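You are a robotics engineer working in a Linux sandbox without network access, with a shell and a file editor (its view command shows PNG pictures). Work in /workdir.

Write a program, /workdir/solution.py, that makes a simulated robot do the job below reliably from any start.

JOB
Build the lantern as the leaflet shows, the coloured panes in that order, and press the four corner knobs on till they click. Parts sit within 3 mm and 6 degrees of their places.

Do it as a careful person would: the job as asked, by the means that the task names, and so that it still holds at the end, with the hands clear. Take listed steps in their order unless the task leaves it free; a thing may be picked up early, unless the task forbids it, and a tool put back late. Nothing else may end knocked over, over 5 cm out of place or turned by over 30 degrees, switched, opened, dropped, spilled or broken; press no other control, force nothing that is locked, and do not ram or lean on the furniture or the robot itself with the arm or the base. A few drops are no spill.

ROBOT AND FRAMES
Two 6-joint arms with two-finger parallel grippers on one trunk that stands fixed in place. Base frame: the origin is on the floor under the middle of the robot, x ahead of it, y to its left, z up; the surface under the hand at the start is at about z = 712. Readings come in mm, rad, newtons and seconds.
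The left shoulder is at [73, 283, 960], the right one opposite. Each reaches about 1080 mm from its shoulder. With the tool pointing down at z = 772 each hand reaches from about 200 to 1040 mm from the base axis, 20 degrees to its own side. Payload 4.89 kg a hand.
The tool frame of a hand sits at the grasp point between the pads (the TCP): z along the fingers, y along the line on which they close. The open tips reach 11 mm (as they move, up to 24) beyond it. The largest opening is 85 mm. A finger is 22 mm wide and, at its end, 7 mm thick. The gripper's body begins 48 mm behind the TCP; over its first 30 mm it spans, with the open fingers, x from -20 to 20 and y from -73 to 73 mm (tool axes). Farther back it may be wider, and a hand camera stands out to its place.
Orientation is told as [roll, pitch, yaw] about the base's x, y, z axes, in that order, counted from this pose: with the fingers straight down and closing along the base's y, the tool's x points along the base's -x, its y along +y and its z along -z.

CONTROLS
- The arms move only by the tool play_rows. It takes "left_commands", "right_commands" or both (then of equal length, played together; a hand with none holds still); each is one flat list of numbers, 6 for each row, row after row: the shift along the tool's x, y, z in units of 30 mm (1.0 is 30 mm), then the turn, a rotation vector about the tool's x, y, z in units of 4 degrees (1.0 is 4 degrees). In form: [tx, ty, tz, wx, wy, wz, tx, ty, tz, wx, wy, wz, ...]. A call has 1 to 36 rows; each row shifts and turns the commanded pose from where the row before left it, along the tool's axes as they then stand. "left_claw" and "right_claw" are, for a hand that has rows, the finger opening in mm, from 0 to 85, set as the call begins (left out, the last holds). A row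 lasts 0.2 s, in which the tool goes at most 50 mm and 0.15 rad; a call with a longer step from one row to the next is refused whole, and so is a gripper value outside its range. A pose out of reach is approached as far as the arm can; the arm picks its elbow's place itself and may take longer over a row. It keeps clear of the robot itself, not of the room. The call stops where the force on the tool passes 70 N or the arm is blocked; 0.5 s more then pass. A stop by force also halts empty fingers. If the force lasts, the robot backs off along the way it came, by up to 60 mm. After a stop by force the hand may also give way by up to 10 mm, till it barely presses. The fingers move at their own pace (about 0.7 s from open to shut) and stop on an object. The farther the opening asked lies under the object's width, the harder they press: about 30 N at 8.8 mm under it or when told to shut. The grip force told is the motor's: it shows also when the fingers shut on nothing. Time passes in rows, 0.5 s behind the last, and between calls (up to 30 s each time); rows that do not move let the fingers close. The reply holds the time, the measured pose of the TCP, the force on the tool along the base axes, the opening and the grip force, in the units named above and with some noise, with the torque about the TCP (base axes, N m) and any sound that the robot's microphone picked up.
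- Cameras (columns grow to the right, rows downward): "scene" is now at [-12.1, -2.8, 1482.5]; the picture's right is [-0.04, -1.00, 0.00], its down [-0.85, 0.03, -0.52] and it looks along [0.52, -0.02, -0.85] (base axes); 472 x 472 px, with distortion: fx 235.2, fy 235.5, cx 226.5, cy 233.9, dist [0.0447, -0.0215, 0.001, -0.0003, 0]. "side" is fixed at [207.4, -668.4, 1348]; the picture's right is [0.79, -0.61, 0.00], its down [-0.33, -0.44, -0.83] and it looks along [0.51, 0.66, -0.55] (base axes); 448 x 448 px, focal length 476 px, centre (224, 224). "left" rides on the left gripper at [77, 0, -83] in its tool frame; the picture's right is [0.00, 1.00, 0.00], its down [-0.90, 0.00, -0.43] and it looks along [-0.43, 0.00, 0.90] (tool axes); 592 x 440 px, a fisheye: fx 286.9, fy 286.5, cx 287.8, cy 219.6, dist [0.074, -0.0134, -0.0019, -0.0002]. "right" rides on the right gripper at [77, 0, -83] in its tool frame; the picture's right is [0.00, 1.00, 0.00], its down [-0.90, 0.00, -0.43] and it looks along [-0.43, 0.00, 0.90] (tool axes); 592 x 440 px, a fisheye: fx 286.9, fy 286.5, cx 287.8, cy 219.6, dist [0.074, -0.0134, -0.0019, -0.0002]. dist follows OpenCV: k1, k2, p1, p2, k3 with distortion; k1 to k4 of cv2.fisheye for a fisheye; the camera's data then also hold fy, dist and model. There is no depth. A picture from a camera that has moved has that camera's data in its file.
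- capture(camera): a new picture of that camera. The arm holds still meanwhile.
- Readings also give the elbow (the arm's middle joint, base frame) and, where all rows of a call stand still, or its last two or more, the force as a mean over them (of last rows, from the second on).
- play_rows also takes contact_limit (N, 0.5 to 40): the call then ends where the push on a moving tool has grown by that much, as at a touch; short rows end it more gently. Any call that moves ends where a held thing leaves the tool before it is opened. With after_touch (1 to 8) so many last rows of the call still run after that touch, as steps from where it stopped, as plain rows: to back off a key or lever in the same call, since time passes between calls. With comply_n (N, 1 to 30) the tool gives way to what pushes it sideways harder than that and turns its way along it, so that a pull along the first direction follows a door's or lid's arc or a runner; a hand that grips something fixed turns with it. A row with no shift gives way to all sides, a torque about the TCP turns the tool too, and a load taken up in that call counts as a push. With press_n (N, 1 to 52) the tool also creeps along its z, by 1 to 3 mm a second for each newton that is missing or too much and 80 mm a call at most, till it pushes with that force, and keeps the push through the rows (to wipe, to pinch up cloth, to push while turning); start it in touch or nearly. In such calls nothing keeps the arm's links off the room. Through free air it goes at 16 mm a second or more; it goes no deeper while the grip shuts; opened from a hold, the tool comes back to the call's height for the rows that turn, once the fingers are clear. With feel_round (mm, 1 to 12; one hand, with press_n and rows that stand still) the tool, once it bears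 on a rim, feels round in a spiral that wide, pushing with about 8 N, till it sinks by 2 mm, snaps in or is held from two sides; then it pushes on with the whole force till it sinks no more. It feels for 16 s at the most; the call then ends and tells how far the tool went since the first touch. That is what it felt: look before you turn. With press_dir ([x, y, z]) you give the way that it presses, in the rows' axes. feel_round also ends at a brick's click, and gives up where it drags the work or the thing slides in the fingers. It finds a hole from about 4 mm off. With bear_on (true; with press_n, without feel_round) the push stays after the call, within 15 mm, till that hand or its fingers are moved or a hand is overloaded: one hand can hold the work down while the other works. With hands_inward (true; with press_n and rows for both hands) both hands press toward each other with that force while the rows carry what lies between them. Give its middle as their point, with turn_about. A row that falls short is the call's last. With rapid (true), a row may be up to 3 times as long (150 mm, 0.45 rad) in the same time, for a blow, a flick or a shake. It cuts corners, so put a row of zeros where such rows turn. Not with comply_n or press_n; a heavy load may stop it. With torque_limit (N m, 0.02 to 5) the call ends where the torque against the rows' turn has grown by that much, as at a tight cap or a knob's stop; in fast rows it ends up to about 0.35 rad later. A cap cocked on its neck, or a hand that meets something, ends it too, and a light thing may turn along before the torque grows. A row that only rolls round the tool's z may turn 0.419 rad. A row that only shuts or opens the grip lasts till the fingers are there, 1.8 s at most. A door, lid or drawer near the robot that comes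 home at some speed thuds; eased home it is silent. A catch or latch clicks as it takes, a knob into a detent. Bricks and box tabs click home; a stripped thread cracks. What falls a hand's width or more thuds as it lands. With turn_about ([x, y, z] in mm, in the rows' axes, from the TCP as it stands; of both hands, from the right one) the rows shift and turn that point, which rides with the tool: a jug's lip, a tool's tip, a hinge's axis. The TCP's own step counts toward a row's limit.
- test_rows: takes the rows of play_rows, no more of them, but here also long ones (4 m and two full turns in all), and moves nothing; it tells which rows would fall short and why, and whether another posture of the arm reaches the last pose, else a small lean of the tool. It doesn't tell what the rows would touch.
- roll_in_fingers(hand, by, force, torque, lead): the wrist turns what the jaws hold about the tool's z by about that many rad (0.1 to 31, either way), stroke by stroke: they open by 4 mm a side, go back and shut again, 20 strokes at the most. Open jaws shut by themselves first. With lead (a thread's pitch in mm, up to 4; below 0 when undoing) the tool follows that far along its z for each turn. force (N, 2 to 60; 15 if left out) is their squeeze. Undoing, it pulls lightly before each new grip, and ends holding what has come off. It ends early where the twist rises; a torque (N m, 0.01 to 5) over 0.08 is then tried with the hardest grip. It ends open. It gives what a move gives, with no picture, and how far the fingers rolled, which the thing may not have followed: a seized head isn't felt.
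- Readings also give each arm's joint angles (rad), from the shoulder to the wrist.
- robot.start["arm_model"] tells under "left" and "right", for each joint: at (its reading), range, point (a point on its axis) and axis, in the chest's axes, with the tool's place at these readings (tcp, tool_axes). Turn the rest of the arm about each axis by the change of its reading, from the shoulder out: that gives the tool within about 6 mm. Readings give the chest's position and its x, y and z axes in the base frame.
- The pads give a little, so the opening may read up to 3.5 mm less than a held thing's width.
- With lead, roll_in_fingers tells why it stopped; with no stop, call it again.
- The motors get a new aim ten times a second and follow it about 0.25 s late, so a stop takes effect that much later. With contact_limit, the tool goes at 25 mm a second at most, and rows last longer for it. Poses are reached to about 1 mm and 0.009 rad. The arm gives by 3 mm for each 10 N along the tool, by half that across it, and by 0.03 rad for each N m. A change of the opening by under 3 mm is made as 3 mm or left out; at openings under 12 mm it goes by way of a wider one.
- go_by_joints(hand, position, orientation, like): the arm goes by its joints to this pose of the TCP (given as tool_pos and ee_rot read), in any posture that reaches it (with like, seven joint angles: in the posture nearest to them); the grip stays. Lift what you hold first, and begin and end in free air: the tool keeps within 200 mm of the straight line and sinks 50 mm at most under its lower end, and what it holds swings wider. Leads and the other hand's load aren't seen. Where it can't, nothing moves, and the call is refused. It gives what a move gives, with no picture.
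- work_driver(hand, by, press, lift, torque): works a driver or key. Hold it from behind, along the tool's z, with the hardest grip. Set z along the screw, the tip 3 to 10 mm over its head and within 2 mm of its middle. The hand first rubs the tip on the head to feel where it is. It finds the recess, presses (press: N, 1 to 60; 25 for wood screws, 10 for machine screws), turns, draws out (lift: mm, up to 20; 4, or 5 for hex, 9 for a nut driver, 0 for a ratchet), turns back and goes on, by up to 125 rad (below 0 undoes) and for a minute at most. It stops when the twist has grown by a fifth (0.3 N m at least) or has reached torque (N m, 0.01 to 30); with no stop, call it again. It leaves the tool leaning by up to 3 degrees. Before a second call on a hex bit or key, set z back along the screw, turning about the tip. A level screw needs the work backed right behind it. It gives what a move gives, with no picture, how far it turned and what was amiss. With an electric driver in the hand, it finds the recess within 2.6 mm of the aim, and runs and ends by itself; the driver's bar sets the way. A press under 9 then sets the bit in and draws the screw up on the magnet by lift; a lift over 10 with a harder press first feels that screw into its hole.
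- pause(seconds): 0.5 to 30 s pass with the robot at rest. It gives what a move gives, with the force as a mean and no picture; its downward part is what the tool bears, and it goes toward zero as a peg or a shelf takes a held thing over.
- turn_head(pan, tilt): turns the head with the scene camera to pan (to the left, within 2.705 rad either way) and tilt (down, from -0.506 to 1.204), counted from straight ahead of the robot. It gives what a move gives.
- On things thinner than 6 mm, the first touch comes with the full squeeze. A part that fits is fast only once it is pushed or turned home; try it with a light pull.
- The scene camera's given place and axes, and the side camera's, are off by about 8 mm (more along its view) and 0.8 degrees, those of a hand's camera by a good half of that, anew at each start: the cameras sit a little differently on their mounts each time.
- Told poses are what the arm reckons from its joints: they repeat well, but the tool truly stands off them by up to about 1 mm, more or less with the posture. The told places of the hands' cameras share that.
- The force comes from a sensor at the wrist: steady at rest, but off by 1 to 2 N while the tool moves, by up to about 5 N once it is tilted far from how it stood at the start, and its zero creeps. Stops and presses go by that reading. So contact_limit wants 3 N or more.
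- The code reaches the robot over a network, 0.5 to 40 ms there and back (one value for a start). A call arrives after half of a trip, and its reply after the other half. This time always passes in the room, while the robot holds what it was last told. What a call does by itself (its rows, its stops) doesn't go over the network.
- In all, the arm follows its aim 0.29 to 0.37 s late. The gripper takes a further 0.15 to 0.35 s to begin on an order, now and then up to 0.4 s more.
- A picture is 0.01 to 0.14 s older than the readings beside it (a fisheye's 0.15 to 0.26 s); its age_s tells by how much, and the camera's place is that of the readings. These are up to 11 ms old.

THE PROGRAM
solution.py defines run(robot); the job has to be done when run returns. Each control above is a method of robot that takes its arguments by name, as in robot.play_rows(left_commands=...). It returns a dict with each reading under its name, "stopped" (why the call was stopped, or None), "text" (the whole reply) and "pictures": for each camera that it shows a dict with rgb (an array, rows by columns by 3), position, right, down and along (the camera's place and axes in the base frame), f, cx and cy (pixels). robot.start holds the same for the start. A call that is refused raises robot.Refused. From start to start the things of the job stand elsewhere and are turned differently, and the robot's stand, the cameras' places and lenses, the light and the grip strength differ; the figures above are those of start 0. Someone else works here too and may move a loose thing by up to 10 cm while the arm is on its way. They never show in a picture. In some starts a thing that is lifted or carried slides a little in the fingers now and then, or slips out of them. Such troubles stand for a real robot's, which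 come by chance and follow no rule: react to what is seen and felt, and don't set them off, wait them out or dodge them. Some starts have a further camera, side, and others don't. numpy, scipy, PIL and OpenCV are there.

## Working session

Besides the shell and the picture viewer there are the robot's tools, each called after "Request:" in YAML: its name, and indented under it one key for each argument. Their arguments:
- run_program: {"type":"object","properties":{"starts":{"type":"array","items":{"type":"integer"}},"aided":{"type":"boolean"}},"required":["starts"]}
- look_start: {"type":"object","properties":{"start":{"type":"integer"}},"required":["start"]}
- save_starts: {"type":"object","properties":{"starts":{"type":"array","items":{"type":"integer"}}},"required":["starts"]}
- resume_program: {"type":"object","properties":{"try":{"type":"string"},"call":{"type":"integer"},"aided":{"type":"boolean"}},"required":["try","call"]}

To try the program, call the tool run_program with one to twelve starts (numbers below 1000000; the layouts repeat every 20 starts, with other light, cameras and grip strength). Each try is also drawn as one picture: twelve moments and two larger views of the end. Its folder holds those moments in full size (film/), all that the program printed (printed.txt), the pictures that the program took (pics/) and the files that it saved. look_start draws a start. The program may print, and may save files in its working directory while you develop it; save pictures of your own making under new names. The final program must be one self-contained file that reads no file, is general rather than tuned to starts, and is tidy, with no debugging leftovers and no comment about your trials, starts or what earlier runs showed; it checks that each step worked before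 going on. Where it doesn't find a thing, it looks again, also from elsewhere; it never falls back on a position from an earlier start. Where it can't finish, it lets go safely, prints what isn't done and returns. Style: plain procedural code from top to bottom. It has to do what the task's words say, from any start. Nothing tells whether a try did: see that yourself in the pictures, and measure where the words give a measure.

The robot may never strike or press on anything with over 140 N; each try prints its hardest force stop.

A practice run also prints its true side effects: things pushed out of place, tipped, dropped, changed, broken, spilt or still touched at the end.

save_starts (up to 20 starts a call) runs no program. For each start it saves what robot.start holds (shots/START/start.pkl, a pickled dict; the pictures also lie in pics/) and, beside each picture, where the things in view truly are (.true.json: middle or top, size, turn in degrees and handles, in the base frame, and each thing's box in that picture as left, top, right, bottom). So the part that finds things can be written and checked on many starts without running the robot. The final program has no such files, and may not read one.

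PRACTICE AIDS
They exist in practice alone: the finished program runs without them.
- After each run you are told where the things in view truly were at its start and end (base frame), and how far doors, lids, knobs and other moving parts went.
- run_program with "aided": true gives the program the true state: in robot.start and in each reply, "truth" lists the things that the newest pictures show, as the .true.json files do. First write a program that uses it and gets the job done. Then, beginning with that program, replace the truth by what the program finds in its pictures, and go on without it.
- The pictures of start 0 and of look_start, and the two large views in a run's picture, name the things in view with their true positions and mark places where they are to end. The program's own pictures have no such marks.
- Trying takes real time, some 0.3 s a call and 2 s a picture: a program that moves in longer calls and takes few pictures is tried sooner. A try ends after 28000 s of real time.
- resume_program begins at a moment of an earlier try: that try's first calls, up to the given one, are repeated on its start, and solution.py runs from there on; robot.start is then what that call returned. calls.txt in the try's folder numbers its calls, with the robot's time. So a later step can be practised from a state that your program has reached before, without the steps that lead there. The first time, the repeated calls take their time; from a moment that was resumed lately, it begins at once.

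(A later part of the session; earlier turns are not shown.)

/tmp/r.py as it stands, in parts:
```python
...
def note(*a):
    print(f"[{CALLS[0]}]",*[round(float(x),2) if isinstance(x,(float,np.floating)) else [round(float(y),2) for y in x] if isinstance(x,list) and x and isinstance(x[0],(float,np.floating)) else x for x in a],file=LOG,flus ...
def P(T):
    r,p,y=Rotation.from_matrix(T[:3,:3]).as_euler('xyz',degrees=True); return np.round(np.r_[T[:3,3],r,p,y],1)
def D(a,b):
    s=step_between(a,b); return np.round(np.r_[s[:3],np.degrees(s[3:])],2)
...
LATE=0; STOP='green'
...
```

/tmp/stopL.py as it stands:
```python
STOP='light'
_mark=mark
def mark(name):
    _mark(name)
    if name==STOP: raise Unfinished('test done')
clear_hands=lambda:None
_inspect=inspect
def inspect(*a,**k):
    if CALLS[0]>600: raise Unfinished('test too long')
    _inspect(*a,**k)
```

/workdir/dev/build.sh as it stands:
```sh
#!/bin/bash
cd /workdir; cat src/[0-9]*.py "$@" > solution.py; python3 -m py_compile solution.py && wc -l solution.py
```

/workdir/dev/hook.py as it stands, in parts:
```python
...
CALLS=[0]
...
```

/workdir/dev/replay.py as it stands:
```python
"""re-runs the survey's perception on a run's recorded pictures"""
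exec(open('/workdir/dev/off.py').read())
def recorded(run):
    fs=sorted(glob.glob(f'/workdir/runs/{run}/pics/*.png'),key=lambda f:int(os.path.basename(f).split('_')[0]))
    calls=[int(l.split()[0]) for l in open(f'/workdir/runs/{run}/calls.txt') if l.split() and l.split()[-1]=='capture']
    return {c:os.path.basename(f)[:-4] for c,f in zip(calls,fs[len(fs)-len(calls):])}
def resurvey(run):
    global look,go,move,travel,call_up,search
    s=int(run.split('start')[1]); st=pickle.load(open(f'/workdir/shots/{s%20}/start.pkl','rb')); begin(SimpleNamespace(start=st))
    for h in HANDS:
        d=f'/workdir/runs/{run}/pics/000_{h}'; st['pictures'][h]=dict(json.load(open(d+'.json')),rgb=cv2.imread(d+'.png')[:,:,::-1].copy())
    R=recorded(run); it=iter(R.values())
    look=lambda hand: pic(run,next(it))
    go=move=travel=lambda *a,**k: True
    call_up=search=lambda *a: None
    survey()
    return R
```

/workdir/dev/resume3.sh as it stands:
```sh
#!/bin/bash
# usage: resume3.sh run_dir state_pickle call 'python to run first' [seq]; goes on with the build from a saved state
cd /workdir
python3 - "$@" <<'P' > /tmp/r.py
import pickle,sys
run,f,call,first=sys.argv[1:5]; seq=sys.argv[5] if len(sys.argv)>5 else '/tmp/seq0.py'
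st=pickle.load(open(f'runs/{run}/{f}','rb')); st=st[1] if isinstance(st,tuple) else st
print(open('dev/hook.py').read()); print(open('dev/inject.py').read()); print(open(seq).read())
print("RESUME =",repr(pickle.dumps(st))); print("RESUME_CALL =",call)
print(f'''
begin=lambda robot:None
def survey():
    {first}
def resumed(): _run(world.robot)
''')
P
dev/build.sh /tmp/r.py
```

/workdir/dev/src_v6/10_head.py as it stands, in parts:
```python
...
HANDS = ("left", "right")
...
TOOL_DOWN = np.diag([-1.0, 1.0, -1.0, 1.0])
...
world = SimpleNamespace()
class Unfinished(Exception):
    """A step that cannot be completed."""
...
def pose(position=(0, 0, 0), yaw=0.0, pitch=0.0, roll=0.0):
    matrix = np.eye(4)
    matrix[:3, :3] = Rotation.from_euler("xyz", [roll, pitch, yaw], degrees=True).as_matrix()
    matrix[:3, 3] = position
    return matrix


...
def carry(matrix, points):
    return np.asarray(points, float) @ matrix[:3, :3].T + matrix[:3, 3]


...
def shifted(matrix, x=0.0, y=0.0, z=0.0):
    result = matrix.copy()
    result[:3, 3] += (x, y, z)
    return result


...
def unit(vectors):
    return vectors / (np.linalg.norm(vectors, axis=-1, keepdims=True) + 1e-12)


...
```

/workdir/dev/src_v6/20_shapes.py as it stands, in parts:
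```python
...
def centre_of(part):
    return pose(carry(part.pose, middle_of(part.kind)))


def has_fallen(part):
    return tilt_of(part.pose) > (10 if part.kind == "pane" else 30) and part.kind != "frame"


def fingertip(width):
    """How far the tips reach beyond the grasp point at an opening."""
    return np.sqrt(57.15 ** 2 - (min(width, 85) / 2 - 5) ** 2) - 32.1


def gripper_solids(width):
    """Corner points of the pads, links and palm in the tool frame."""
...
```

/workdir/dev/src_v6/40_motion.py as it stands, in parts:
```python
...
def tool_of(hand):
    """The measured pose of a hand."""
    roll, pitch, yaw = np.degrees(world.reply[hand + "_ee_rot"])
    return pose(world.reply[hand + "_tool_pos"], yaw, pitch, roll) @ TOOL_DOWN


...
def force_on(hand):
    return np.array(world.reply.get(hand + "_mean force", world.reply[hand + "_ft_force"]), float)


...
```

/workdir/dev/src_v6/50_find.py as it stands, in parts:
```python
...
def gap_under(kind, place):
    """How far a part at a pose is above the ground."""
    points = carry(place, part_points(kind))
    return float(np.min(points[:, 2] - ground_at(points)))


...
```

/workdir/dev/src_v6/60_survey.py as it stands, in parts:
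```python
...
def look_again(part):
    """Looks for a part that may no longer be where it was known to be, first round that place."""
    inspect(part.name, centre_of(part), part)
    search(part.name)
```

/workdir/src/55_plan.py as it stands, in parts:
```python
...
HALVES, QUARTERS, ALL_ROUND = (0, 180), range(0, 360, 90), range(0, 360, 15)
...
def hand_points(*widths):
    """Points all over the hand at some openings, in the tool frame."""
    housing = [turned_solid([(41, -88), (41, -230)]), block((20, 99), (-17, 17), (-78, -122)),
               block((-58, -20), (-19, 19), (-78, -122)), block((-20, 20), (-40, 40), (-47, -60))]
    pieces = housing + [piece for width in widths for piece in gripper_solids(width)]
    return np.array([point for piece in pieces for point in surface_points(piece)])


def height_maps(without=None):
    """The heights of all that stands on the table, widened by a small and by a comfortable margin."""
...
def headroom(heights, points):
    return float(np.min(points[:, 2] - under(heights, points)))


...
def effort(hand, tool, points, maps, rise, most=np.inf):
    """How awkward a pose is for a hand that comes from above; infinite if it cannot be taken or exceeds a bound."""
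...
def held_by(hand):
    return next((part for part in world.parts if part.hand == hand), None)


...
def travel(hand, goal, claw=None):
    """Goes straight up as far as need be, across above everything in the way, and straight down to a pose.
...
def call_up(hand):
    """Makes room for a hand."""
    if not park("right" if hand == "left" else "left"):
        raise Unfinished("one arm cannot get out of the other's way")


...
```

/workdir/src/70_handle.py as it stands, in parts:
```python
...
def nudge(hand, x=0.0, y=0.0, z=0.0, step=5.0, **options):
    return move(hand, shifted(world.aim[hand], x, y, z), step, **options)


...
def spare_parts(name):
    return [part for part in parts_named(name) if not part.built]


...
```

Request:
save_starts:
  starts: [0]

```text
shots/0: start.pkl, pics/000_scene.true.json, pics/000_right.true.json, pics/000_left.true.json, pics/000_side.true.json
```

```bash
cd /workdir && cp dev/final_v6.py solution.py && md5sum solution.py && python3 - <<'E'
exec(open('/workdir/dev/replay.py').read())
R=recorded('074_start143'); print({c:n for c,n in R.items() if 50<c<125})
E
ls runs/076_start143/*.pkl | xargs -n1 basename | tr '\n' ' '; cat dev/final.py; ls /tmp/seq*.py /tmp/w143.pkl
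```

```text
8ca032d666b765e3eccae4303ee353dd  solution.py
{52: '065_right', 60: '075_right', 63: '079_right', 66: '082_right', 74: '092_right', 79: '098_right', 81: '100_right', 83: '102_right', 94: '115_right', 96: '117_right', 98: '120_right', 109: '133_right', 111: '135_right', 113: '137_right', 124: '150_right'}
k036_groove0.pkl k036_groove1.pkl k036_groove2.pkl k039_post_h.pkl k042_post_g.pkl k050_post_a.pkl k052_post_a.pkl k065_post_c.pkl k068_post_h.pkl k071_post_g.pkl k080_post_a.pkl k082_post_a.pkl k091_post_c.pkl k095_post_h.pkl k098_post_g.pkl k107_post_a.pkl k109_post_a.pkl k118_post_c.pkl k122_post_h.pkl k125_post_g.pkl k134_post_a.pkl k136_post_a.pkl k144_post_c.pkl k147_post_c.pkl k149_posts.pkl k152_light_h.pkl k155_light_g.pkl k164_light_a.pkl k166_light_a.pkl k174_light_c.pkl state_light.pkl state_post.pkl state_survey.pkl """src/*.py without the development calls -> argv[1]"""
import ast,glob,sys,re,builtins
text=''.join(open(f).read() for f in sorted(glob.glob('/workdir/src/[0-9]*.py'))); lines=text.split('\n'); drop=set()
def dev(n):
    if isinstance(n,ast.Expr) and isinstance(n.value,ast.Call) and getattr(n.value.func,'id','') in('note','keep','mark'): return True
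    return isinstance(n,(ast.For,ast.If)) and not n.orelse and all(map(dev,n.body))
for n in ast.walk(ast.parse(text)):
    if dev(n): drop|=set(range(n.lineno-1,n.end_lineno))
out='\n'.join(l for i,l in enumerate(lines) if i not in drop).rstrip('\n')+'\n'
tree=ast.parse(out); open(sys.argv[1],'w').write(out)
top=set()
for n in tree.body:
    if isinstance(n,(ast.FunctionDef,ast.ClassDef)): top.add(n.name)
    elif isinstance(n,(ast.Import,ast.ImportFrom)): top|={a.asname or a.name for a in n.names}
    else: top|={m.id for m in ast.walk(n) if isinstance(m,ast.Name) and isinstance(m.ctx,ast.Store)}
loads={m.id for m in ast.walk(tree) if isinstance(m,ast.Name) and isinstance(m.ctx,ast.Load)}
print('unused top:',top-loads)
for f in tree.body:
    if isinstance(f,ast.FunctionDef):
        st={m.id for m in ast.walk(f) if isinstance(m,ast.Name) and isinstance(m.ctx,ast.Store)}|{m.arg for m in ast.walk(f) if isinstance(m,ast.arg)}|{m.name for m in ast.walk(f) if isinstance(m,(ast.FunctionDef,ast.ExceptHandler)) and m is not f and m.name}
        ld={m.id for m in ast.walk(f) if isinstance(m,ast.Name) and isinstance(m.ctx,ast.Load)}
        if st-ld-{'_'}: print('unused in',f.name,st-ld-{'_'})
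        if ld-st-top-set(dir(builtins)): print('UNDEFINED in',f.name,ld-st-top-set(dir(builtins)))
        if st&top: print('shadows in',f.name,st&top)
L=out.split('\n'); print(len(L),'lines; over 120:',sum(len(l)>120 for l in L),'over 130:',sum(len(l)>130 for l in L),'max',max(map(len,L)))
/tmp/seq.py
/tmp/seq0.py
/tmp/seq1.py
/tmp/seq124.py
/tmp/seq2.py
/tmp/seqA.py
/tmp/seqC.py
/tmp/seqD.py
/tmp/seqJ.py
/tmp/seqP.py
/tmp/seqY.py
/tmp/w143.pkl
```

Request:
run_program:
  starts: [150]

```text
start 150: the program ran to its end; ended at 825 s after 455 calls; force stops 0; side effects: none; picture: runs/078_start150/film.png
truly, at the start (base frame, mm): grooved lantern post middle [725.0, 230.0, 778.0], turned -90.0 degrees; grooved lantern post middle [725.0, 160.0, 778.0], turned -90.0 degrees; grooved lantern post middle [650.0, 230.0, 778.0], turned 0.0 degrees; grooved lantern post middle [650.0, 160.0, 778.0], turned 0.0 degrees; red resin pane middle [729.0, -405.0, 763.0], turned -90.0 degrees; yellow resin pane middle [659.0, -270.0, 763.0], turned -90.0 degrees; green resin pane middle [729.0, -270.0, 763.0], turned -90.0 degrees; blue resin pane middle [659.0, -405.0, 763.0], turned -90.0 degrees; battery tea light middle [594.0, 197.0, 736.0], turned -60.0 degrees; lantern top frame middle [540.0, -270.0, 730.0], turned -90.0 degrees; copper lantern roof middle [466.0, -445.0, 743.0], turned 46.0 degrees; corner knob middle [461.0, 100.0, 722.0], turned 133.0 degrees; corner knob middle [513.0, -39.0, 728.0], turned 179.0 degrees; corner knob middle [620.0, 67.0, 728.0], turned 45.0 degrees; corner knob middle [483.0, 37.0, 728.0], turned 45.0 degrees; coloured pencil middle [960.0, -413.0, 1020.0], turned -167.0 degrees
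truly, at the end (base frame, mm): grooved lantern post middle [608.0, -148.0, 782.0], turned 179.0 degrees; grooved lantern post middle [702.0, -148.0, 782.0], turned -90.0 degrees; grooved lantern post middle [703.0, -54.0, 782.0], turned 0.0 degrees; grooved lantern post middle [609.0, -53.0, 782.0], turned 91.0 degrees; red resin pane middle [609.0, -100.0, 779.0], turned -90.0 degrees; yellow resin pane middle [655.0, -148.0, 779.0], turned 180.0 degrees; green resin pane middle [703.0, -100.0, 779.0], turned -90.0 degrees; blue resin pane middle [656.0, -54.0, 779.0], turned 180.0 degrees; battery tea light middle [654.0, -100.0, 747.0], turned -102.0 degrees; lantern top frame middle [655.0, -101.0, 831.0], turned 179.0 degrees; copper lantern roof middle [655.0, -101.0, 854.0], turned 90.0 degrees; corner knob middle [702.0, -148.0, 845.0], turned 161.0 degrees; corner knob middle [609.0, -53.0, 845.0], turned 179.0 degrees; corner knob middle [608.0, -148.0, 845.0], turned 28.0 degrees; corner knob middle [703.0, -54.0, 845.0], turned 28.0 degrees
truly, parts that move: left desk unit top drawer slides from 0 (shut) to 313 (open) mm: 0 at the start, 0 to 0 on the way, 0 at the end; middle desk unit top drawer slides from 0 (shut) to 313 (open) mm: 0 at the start, 0 to 0 on the way, 0 at the end
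The lantern is built.
```

```bash
cd /workdir && cat src/40_motion.py && cat /tmp/seq0.py && grep -n "def centre_of" -A8 src/*.py && grep -n "def has_fallen" -A8 src/*.py && grep -n "def part_points" -A8 src/*.py && grep -n "def gripper_solids" -A22 src/*.py
```

```text
# ---------------------------------------------------------------- moving the arms

def tool_of(hand):
    """The measured pose of a hand."""
    roll, pitch, yaw = np.degrees(world.reply[hand + "_ee_rot"])
    return pose(world.reply[hand + "_tool_pos"], yaw, pitch, roll) @ TOOL_DOWN


def width_of(hand):
    return world.reply[hand + "_width"]


def force_on(hand):
    return np.array(world.reply.get(hand + "_mean force", world.reply[hand + "_ft_force"]), float)


def bearing(hand, point):
    """The direction from a hand's shoulder to a point."""
    x, y = np.asarray(point)[:2] - world.shoulder[hand][:2]
    return np.degrees(np.arctan2(y, x))


def wrist_joints(hand, tool):
    """Where the three joints of the wrist lie for a pose, from the hand to the forearm; None if they cannot turn so."""
    wrist = tool[:3, 3] - WRIST_TO_TOOL * tool[:3, 2]
    x, y, _ = wrist - world.shoulder[hand]
    side = 1 if hand == "left" else -1
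    heading = np.arctan2(y, x) + side * np.arcsin(min(1, WRIST_OFFSET / np.hypot(x, y)))
    across = np.array([-np.sin(heading), np.cos(heading), 0])
    link = unit(np.cross(tool[:3, 2], across))
    if -tool[:3, 0] @ link < np.cos(np.radians(WRIST_ROLL)) or abs(across @ tool[:3, 2]) > 0.8:
        return None
    return np.cumsum([wrist, -WRIST_LINK * link, side * WRIST_OFFSET * across], axis=0)


def stretch(hand, tool):
    """The distance that upper arm and forearm must span for a pose; infinite if the wrist would meet the robot."""
    joints = wrist_joints(hand, tool)
    if joints is None or joints[:, 0].min() < TRUNK_ROOM:
        return np.inf
    if any(np.hypot(*(joints[0] - shoulder)[:2]) < SHOULDER_ROOM for shoulder in world.shoulder.values()):
        return np.inf
    return float(np.linalg.norm(joints[-1] - world.shoulder[hand]))


def keeps_falling_short(hand, tool):
    """Whether an arm has more than once failed to reach much the same pose."""
    return sum(apart(tool, missed) < 60 and np.linalg.norm(step_between(tool, missed)[3:]) < np.radians(15)
               for other, missed in world.misses if other == hand) > 1


def path(start, goal, step):
    """Poses along a straight line. The hand turns by way of straight ahead, never round the back."""
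    swing = yaw_of(goal) - yaw_of(start)
    lean = step_between(start, pose(yaw=-swing) @ goal)[3:]
    way = goal[:3, 3] - start[:3, 3]
    turn = abs(np.radians(swing)) + np.linalg.norm(lean)
    count = max(1, int(np.ceil(max(np.linalg.norm(way) / step, turn / 0.13))))
    poses = []
    for share in np.linspace(0, 1, count + 1):
        poses.append(pose(yaw=share * swing) @ start @ small_move(np.r_[0, 0, 0, share * lean]))
        poses[-1][:3, 3] = start[:3, 3] + share * way
    return poses


def move(hand, goal, step=40.0, claw=None, rest=0, **options):
    """Moves a hand in a straight line; tells whether it got there without being stopped."""
    poses = path(world.aim[hand], goal, step)
    rows = [step_between(a, b) / ROW_UNITS for a, b in zip(poses, poses[1:])] + [np.zeros(6)] * rest
    if claw is not None:
        options[hand + "_claw"] = float(claw)
    for chunk in np.array_split(np.array(rows), -(-len(rows) // 36)):
        world.reply = world.robot.play_rows(**{hand + "_commands": chunk.ravel().tolist()}, **options)
        world.sounds += world.reply.get("heard", "") + " "
        if world.reply["stopped"]:
            break
    tool = tool_of(hand)
    miss = step_between(goal, tool)
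    turned_short = np.linalg.norm(miss[3:]) > np.radians(1.5)
    arrived = not world.reply["stopped"] and np.linalg.norm(miss[:3]) < 4 and not turned_short
    world.aim[hand] = (tool if turned_short else goal).copy()
    astray = np.abs(tool[:3, 3] - goal[:3, 3]) > 1.0
    world.aim[hand][:3, 3] = np.where(astray, tool[:3, 3], goal[:3, 3])
    return arrived


def go(hand, goal, step=40.0, **options):
    """Moves through free air, and makes up for what a fast move falls short."""
    arrived = move(hand, goal, step, **options) or (not world.reply["stopped"] and move(hand, goal, 10, rest=2))
    if not arrived: note('MISS', hand, D(goal, tool_of(hand)), world.reply['stopped'])
    if world.reply["stopped"] and "left the tool" not in world.reply["stopped"]:
        world.bumps += 1
        if world.bumps > 2:
            raise Unfinished("an arm keeps meeting something unseen")
    if not arrived and not world.reply["stopped"]:
        world.misses.append((hand, goal))
    return arrived


def set_claw(hand, opening, rest=3):
    move(hand, world.aim[hand], claw=opening, rest=rest)
    return width_of(hand)


SALT=0; MAXD=0; TMAX=4.0; PD=dict(post=0,light=0,pane=0,frame=0,knob=0,roof=0)
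LATE=0
src/20_shapes.py:208:def centre_of(part):
src/20_shapes.py-209-    return pose(carry(part.pose, middle_of(part.kind)))
src/20_shapes.py-210-
src/20_shapes.py-211-
src/20_shapes.py-212-def has_fallen(part):
src/20_shapes.py-213-    return tilt_of(part.pose) > (10 if part.kind == "pane" else 30) and part.kind != "frame"
src/20_shapes.py-214-
src/20_shapes.py-215-
src/20_shapes.py-216-def fingertip(width):
src/20_shapes.py:212:def has_fallen(part):
src/20_shapes.py-213-    return tilt_of(part.pose) > (10 if part.kind == "pane" else 30) and part.kind != "frame"
src/20_shapes.py-214-
src/20_shapes.py-215-
src/20_shapes.py-216-def fingertip(width):
src/20_shapes.py-217-    """How far the tips reach beyond the grasp point at an opening."""
src/20_shapes.py-218-    return np.sqrt(57.15 ** 2 - (min(width, 85) / 2 - 5) ** 2) - 32.1
src/20_shapes.py-219-
src/20_shapes.py-220-
src/20_shapes.py:188:def part_points(kind):
src/20_shapes.py-189-    return np.array([point for piece in SHAPES[kind].solids for point in surface_points(piece.corners)])
src/20_shapes.py-190-
src/20_shapes.py-191-
src/20_shapes.py-192-@lru_cache(maxsize=None)
src/20_shapes.py-193-def middle_of(kind):
src/20_shapes.py-194-    return (part_points(kind).min(axis=0) + part_points(kind).max(axis=0)) / 2
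src/20_shapes.py-195-
src/20_shapes.py-196-
src/20_shapes.py:221:def gripper_solids(width):
src/20_shapes.py-222-    """Corner points of the pads, links and palm in the tool frame."""
src/20_shapes.py-223-    tip, inner = fingertip(width), width / 2
src/20_shapes.py-224-    pad = block((-11, 11), (inner, inner + 7), (tip,)) + block((-11, 11), (inner, inner + 13), (tip - 7, tip - 37))
src/20_shapes.py-225-    link = (block((-14, 14), (inner + 2.5, inner + 30), (tip - 44, tip - 54))
src/20_shapes.py-226-            + block((-14, 14), (inner + 2.5, inner + 14), (tip - 36,))
src/20_shapes.py-227-            + block((-20, 20), (inner + 6, inner + 24), (tip - 48,))
src/20_shapes.py-228-            + block((-20, 20), (6, 64 + width / 9), (-62, -82)))
src/20_shapes.py-229-    fingers = [np.array(piece) * (1, side, 1) for piece in (pad, link) for side in (1, -1)]
src/20_shapes.py-230-    return fingers + [np.array(block((-20, 20), (-40, 40), (-54, -90)))]
src/20_shapes.py-231-
src/20_shapes.py-232-
```

```bash
cd /workdir && cat > /tmp/seqDrag.py <<'E'
SALT=0; MAXD=0; TMAX=4.0; PD=dict(post=0,light=0,pane=0,frame=0,knob=0,roof=0); LATE=0
def lying():
    q=[x for x in spare_parts('post') if has_fallen(x)][0]; note('AT',P(centre_of(q)),q.pose[:3,2].round(2)); return q
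def drag_test(q,way,force,along):
    maps=height_maps(); fist=hand_points(0); pads=np.vstack(gripper_solids(0)[:2]); opts=[]
    c=centre_of(q)[:3,3]+along*unit(np.array(way,float))
    for turn,lean,hand in itertools.product(QUARTERS,(0,8,-8,16,-16),HANDS):
        tool=pose(c,turn,lean)@TOOL_DOWN@pose((0,0,-fingertip(0))); tool=shifted(tool,z=1-headroom(maps[0],carry(tool,pads)))
        cost=max(effort(hand,shifted(tool,*s),fist,maps,50) for s in (np.zeros(3),np.array(way,float)))
        if cost<np.inf: opts.append((cost,hand,tool))
    note('options',len(opts))
    if not opts: return
    _,hand,tool=min(opts,key=lambda o:o[0]); note('drag',way,force,P(tool@TOOL_DOWN))
    call_up(hand); travel(hand,shifted(tool,z=20),0); nudge(hand,z=-26,step=1.5,contact_limit=4)
    note(' touch',D(tool,tool_of(hand)),force_on(hand))
    nudge(hand,*way,step=2,press_n=force,press_dir=(-tool[2,:3]).tolist())
    note(' dragged',tool_of(hand)[:3,3]-tool[:3,3],force_on(hand),world.reply['text'][:300])
    nudge(hand,z=40,step=10); look_again(q)
def first():
    p=held_by('right'); world.aim={h:tool_of(h) for h in HANDS}; p.pose=tool_of('right')@p.pose; p.hand=None
    p.pose=shifted(p.pose,z=-gap_under(p.kind,p.pose)); look_again(p)
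    drag_test(lying(),(0,-20,0),5,25)
    drag_test(lying(),(0,-20,0),10,25)
    lying()
    raise Unfinished('test done')
clear_hands=lambda:None
E
dev/resume3.sh 076_start143 k080_post_a.pkl 76 'first()' /tmp/seqDrag.py
```

```text
2381 solution.py
```

Request:
resume_program:
  try: "074_start143"
  call: 76
  aided: true

```text
start 143: the program ran to its end; ended at 242 s after 33 calls; force stops 0; side effects: none; picture: runs/079_start143/film.png
truly, at the start (base frame, mm): grooved lantern post middle [825.0, 130.0, 778.0], turned -90.0 degrees; grooved lantern post middle [825.0, 60.0, 778.0], turned -90.0 degrees; grooved lantern post middle [750.0, 130.0, 778.0], turned 0.0 degrees; grooved lantern post middle [750.0, 60.0, 778.0], turned 0.0 degrees; red resin pane middle [829.0, -505.0, 763.0], turned -90.0 degrees; yellow resin pane middle [759.0, -370.0, 763.0], turned -90.0 degrees; green resin pane middle [829.0, -370.0, 763.0], turned -90.0 degrees; blue resin pane middle [759.0, -505.0, 763.0], turned -90.0 degrees; battery tea light middle [662.0, -91.0, 736.0], turned 157.0 degrees; lantern top frame middle [640.0, -370.0, 730.0], turned -90.0 degrees; copper lantern roof middle [611.0, -493.0, 744.0], turned -56.0 degrees; corner knob middle [869.0, 156.0, 722.0], turned 13.0 degrees; corner knob middle [563.0, -40.0, 722.0], turned -178.0 degrees; corner knob middle [564.0, 17.0, 722.0], turned 40.0 degrees; corner knob middle [543.0, -128.0, 722.0], turned -117.0 degrees; lantern project board middle [715.0, -200.0, 724.0], turned -90.0 degrees
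truly, at the end (base frame, mm): grooved lantern post middle [825.0, 130.0, 778.0], turned -90.0 degrees; grooved lantern post middle [839.0, -155.0, 727.0], turned 161.0 degrees; grooved lantern post middle [750.0, 130.0, 778.0], turned 0.0 degrees; grooved lantern post middle [802.0, -152.0, 782.0], turned 0.0 degrees; red resin pane middle [829.0, -505.0, 763.0], turned -90.0 degrees; yellow resin pane middle [759.0, -370.0, 763.0], turned -90.0 degrees; green resin pane middle [829.0, -370.0, 763.0], turned -90.0 degrees; blue resin pane middle [759.0, -505.0, 763.0], turned -90.0 degrees; battery tea light middle [662.0, -91.0, 736.0], turned 157.0 degrees; lantern top frame middle [640.0, -370.0, 730.0], turned -90.0 degrees; copper lantern roof middle [611.0, -493.0, 744.0], turned -56.0 degrees; corner knob middle [869.0, 156.0, 722.0], turned 13.0 degrees; corner knob middle [563.0, -40.0, 722.0], turned -178.0 degrees; corner knob middle [564.0, 17.0, 722.0], turned 40.0 degrees; corner knob middle [543.0, -128.0, 722.0], turned -117.0 degrees; lantern leaflet middle [960.0, -200.0, 845.0], turned -90.0 degrees
truly, parts that move: left desk unit top drawer slides from 0 (shut) to 313 (open) mm: 0 at the start, 0 to 0 on the way, 0 at the end
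Stopped: test done
Not built in: 1 x frame, 1 x blue pane, 1 x green pane, 1 x yellow pane, 1 x red pane, 3 x post, 1 x roof, 1 x light, 4 x knob
```

```bash
cd /workdir; cut -c1-420 runs/079_start143/log.txt | tail -30
```

```text
left_ft_torque: [0.06, 0.0, 0.02]
left_width: 85.1
left_finger_force: 0.0
left_joint angles: [-0.546, -0.223, 0.0, 2.14, 1.913, 1.571, -0.543]
left_elbow: [-17.0, 365.0, 1374.0]
right_tool_
[96]   stray post [ 839.7 -153.8] [57.26 12.68] 0.77 [ 841.4 -106.8  726.8  -89.9    1.3  176.8] 89.95
[96] found post 0.77 [ 841.4 -106.8  726.8  -89.9    1.3  176.8]
[96] TRUE post [839.0, -155.0, 727.0] 161.0 90 EST [ 838.65 -155.23  726.87]
[96]    tilt 89.95
[96] AT [ 838.6 -155.2  726.9    0.     0.     0. ] [-0.06 -1.    0.  ]
[96] options 5
[96] drag (0, -20, 0) 10 [ 838.6 -180.2  761.9    0.     0.     0. ]
[100]  touch [ 0.45  0.73  2.45 -0.17  0.11  0.  ] [ 0.1 -0.1  2.1]
[101]  dragged [  0.35 -17.57  -1.45] [-3.3  4.8 11.7] t: 230.9
left_tool_pos: [448.9, 499.7, 1000.0]
left_ee_rot: [0.0, 0.002, 0.002]
left_ft_force: [0.2, 0.1, 0.3]
left_ft_torque: [-0.04, 0.01, -0.01]
left_width: 85.1
left_finger_force: 0.1
left_joint angles: [-0.546, -0.223, 0.0, 2.14, 1.913, 1.571, -0.543]
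left_elbow: [-17.0, 365.0, 1374.0]
right_to
[109]   stray post [ 839.5 -154.2] [58.17 12.94] 0.76 [ 841.3 -106.7  726.9  -89.8   -0.2  176.7] 89.77
[109] found post 0.76 [ 841.3 -106.7  726.9  -89.8   -0.2  176.7]
[109] TRUE post [839.0, -155.0, 727.0] 161.0 90 EST [ 838.53 -155.11  727.14]
[109]    tilt 89.77
[109] AT [ 838.5 -155.1  727.1    0.     0.     0. ] [-0.06 -1.    0.  ]
[109] UNFINISHED test done
```

```bash
cd /workdir && grep -E "^\[" runs/079_start143/log.txt | cut -c1-200 | head -14
```

```text
[83]   stray post [ 838.3 -154.4] [58. 13.] 0.73 [ 838.4 -107.3  727.   -90.     1.5  178.7] 90.01
[83] found post 0.73 [ 838.4 -107.3  727.   -90.     1.5  178.7]
[83] TRUE post [837.0, -156.0, 727.0] 180.0 90 EST [ 837.33 -155.8   726.98]
[83]    tilt 90.01
[83] AT [ 837.3 -155.8  727.     0.     0.     0. ] [-0.02 -1.   -0.  ]
[83] options 6
[83] drag (0, -20, 0) 5 [ 840.8 -180.8  763.3    0.     8.     0. ]
[87]  touch [-0.69 -0.1   2.68 -0.1   0.14 -0.11] [-0.7  0.7  2.4]
[88]  dragged [  0.81 -19.    -1.15] [0.6 2.4 7.5] t: 192.6
[96]   stray post [ 839.7 -153.8] [57.26 12.68] 0.77 [ 841.4 -106.8  726.8  -89.9    1.3  176.8] 89.95
[96] found post 0.77 [ 841.4 -106.8  726.8  -89.9    1.3  176.8]
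[96] TRUE post [839.0, -155.0, 727.0] 161.0 90 EST [ 838.65 -155.23  726.87]
[96]    tilt 89.95
[96] AT [ 838.6 -155.2  726.9    0.     0.     0. ] [-0.06 -1.    0.  ]
```

```bash
cd /workdir && cat /tmp/seq0.py /tmp/stopL.py > /tmp/seqE.py && cat >> /tmp/seqE.py <<'E'
def first():
    p=held_by('right'); world.aim={h:tool_of(h) for h in HANDS}; p.pose=tool_of('right')@p.pose; p.hand=None
    p.pose=shifted(p.pose,z=-gap_under(p.kind,p.pose)); look_again(p)
E
dev/resume3.sh 076_start143 k080_post_a.pkl 76 'first()' /tmp/seqE.py
```

```text
2370 solution.py
```

Request:
resume_program:
  try: "074_start143"
  call: 76
  aided: true

```text
start 143: the program ran to its end; ended at 496 s after 182 calls; force stops 0; side effects: none; picture: runs/080_start143/film.png
truly, at the start (base frame, mm): grooved lantern post middle [825.0, 130.0, 778.0], turned -90.0 degrees; grooved lantern post middle [825.0, 60.0, 778.0], turned -90.0 degrees; grooved lantern post middle [750.0, 130.0, 778.0], turned 0.0 degrees; grooved lantern post middle [750.0, 60.0, 778.0], turned 0.0 degrees; red resin pane middle [829.0, -505.0, 763.0], turned -90.0 degrees; yellow resin pane middle [759.0, -370.0, 763.0], turned -90.0 degrees; green resin pane middle [829.0, -370.0, 763.0], turned -90.0 degrees; blue resin pane middle [759.0, -505.0, 763.0], turned -90.0 degrees; battery tea light middle [662.0, -91.0, 736.0], turned 157.0 degrees; lantern top frame middle [640.0, -370.0, 730.0], turned -90.0 degrees; copper lantern roof middle [611.0, -493.0, 744.0], turned -56.0 degrees; corner knob middle [869.0, 156.0, 722.0], turned 13.0 degrees; corner knob middle [563.0, -40.0, 722.0], turned -178.0 degrees; corner knob middle [564.0, 17.0, 722.0], turned 40.0 degrees; corner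 knob middle [543.0, -128.0, 722.0], turned -117.0 degrees; lantern project board middle [715.0, -200.0, 724.0], turned -90.0 degrees
truly, at the end (base frame, mm): grooved lantern post middle [708.0, -153.0, 782.0], turned 90.0 degrees; grooved lantern post middle [802.0, -246.0, 782.0], turned -89.0 degrees; grooved lantern post middle [708.0, -247.0, 782.0], turned -179.0 degrees; grooved lantern post middle [802.0, -152.0, 782.0], turned 0.0 degrees; red resin pane middle [829.0, -505.0, 763.0], turned -90.0 degrees; yellow resin pane middle [759.0, -370.0, 763.0], turned -90.0 degrees; green resin pane middle [829.0, -370.0, 763.0], turned -90.0 degrees; blue resin pane middle [759.0, -505.0, 763.0], turned -90.0 degrees; battery tea light middle [755.0, -200.0, 747.0], turned 157.0 degrees; lantern top frame middle [640.0, -370.0, 730.0], turned -90.0 degrees; copper lantern roof middle [611.0, -493.0, 744.0], turned -56.0 degrees; corner knob middle [869.0, 156.0, 722.0], turned 13.0 degrees; corner knob middle [563.0, -40.0, 722.0], turned -178.0 degrees; corner knob middle [564.0, 17.0, 722.0], turned 40.0 degrees; corner knob middle [543.0, -128.0, 722.0], turned -117.0 degrees; lantern base middle [755.0, -200.0, 726.0], turned -90.0 degrees
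truly, parts that move: left desk unit top drawer slides from 0 (shut) to 313 (open) mm: 0 at the start, 0 to 0 on the way, 0 at the end
Stopped: test done
Not built in: 1 x frame, 1 x blue pane, 1 x green pane, 1 x yellow pane, 1 x red pane, 1 x roof, 4 x knob
```

```bash
cd /workdir; grep -E "^\[" runs/080_start143/log.txt | grep -vE "probe|lantern|loose| held|stands" | cut -c1-190 | head -50
```

```text
[83]   stray post [ 838.3 -154.4] [58. 13.] 0.74 [ 838.5 -107.2  727.1  -90.     1.2  178.6] 89.96
[83] found post 0.74 [ 838.5 -107.2  727.1  -90.     1.2  178.6]
[83] TRUE post [837.0, -156.0, 727.0] 180.0 90 EST [ 837.36 -155.73  727.12]
[83]    tilt 89.96
[83] MARK survey t 166.1 cpu 16
[83] relay post [600.9  49.7 734.2 -90.    1.2 -90. ]
[83] take post right 19.1 [ 838.1 -109.2  745.     1.2    0.   -91.4] -> [602.9  49.3 752.1   1.2   0.    0. ]
[93]  gripped 17.9 43.5 [-0.15  0.99  0.26] 0.17 0.27
[103]   down [-0.2   1.14 -5.71] [-0.4   0.63  0.23] 89.99
[113]   stray post [647.2  50.8] [57. 11.] 0.65 [600.7  50.9 726.8 -87.3  89.4 -87.3] 89.97
[113] found post 0.65 [600.7  50.9 726.8 -87.3  89.4 -87.3]
[113] TRUE post [650.0, 51.0, 727.0] 163.0 90 EST [649.24  50.91 726.82]
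[113]    tilt 89.97
[113] AGAIN post
[113] take post left 10.8 [652.1  51.1 745.   -0.8  40.   -0.4] -> [633.8  58.9 787.4  -0.  -50.  -30.6]
[122]  gripped 17.9 43.6 [1.33 2.69 3.5 ] -0.31 0.24
[132]   down [ 0.    0.01 -6.98] [ 0.11 -2.64 -0.09] 0.27
[141]   stray post [650.3  46. ] [10.71  9.88] 0.66 [649.2  49.3 729.3  -0.1  -0.3 -30.5] 0.34
[141] found post 0.66 [649.2  49.3 729.3  -0.1  -0.3 -30.5]
[141] TRUE post [649.0, 50.0, 777.0] -31.0 0 EST [649.    49.51 777.76]
[141]    tilt 0.34
[141] AGAIN post
[147] grooves [ 0.4   0.2   0.   -0.13]
[147] grooves [ 0.4   0.2   0.   -0.13]
[147] take post right 0.3 [649.1  49.4 810.    0.    0.   60.7] -> [ 802.2 -247.9  814.6   -0.     0.     0. ]
[156]  gripped 17.9 43.5 [-0.92  0.24  0.74] 0.05 0.18
[168]  seated [-0.52  0.3  -0.37] [-0.9  0.7  0.7]
[171]  check post 0.78 [-0.78 -0.47 -0.14  0.1   0.01  0.59]
[171] MARK post t 360.6 cpu 56
[171] take post right 2.8 [749.9 128.1 812.3   0.  -10.   90.2] -> [ 707.8 -246.5  816.4   -0.   -10.   -89.6]
[181]  gripped 17.9 43.9 [-1.6   0.6   0.61] 0.29 0.21
[196]  seated [-0.26  0.63  0.27] [-0.9  1.1  0.7]
[199]  check post 0.72 [ 0.61 -0.44  0.28  0.29 -0.01  0.42]
[199] MARK post t 403.9 cpu 60
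[199] take post left 1.7 [825.1 128.9 811.1   0.    0.   90.5] -> [ 707.6 -153.3  814.5   -0.1    0.2  -89.5]
[209]  gripped 17.9 44.4 [ 0.45 -0.69  1.48] 0.49 0.27
[225]  seated [ 0.58  0.61 -0.01] [ 0.4 -0.1  0.9]
[228]  check post 0.33 [-0.13 -0.31  0.01  0.    0.15 -0.62]
[231]  check post 0.62 [-0.3   0.03 -0.03 -0.06  0.29 -0.62]
[231] MARK post t 455.6 cpu 63
[233] take light right 0.4 [661.9 -91.5 747.8   0.    0.    1.1] -> [ 755.3 -200.4  757.8    0.2    0.1    0.3]
[243]  gripped 38.0 5.7 [-1.24  0.17  0.45] -0.41 0.79
[255]  seated [ 0.4  -0.44 -1.31] [-1.4  0.8  0.8]
[258]  check light 0.85 [-0.75 -0.61 -0.22 -0.56  0.22 -0.1 ]
[258] MARK light t 496.4 cpu 66
[258] UNFINISHED test done
```

```bash
cd /workdir && cat > /tmp/seqF.py <<'E'
SALT=23; MAXD=4; TMAX=4.5; PD=dict(post=0.45,light=0.1,pane=0.4,frame=0.3,knob=0,roof=0)
LATE=0.15; STOP='frame'
_mark=mark
def mark(name):
    _mark(name)
    if name==STOP: raise Unfinished('test done')
clear_hands=lambda:None
_inspect=inspect
def inspect(*a,**k):
    if CALLS[0]>1000: raise Unfinished('test too long')
    _inspect(*a,**k)
_run2=run
def run(robot):
    _run2(robot)
    raise RuntimeError('practice build, not a solution')
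E
dev/build.sh dev/hook.py dev/inject.py /tmp/seqF.py
```

```text
2359 solution.py
```

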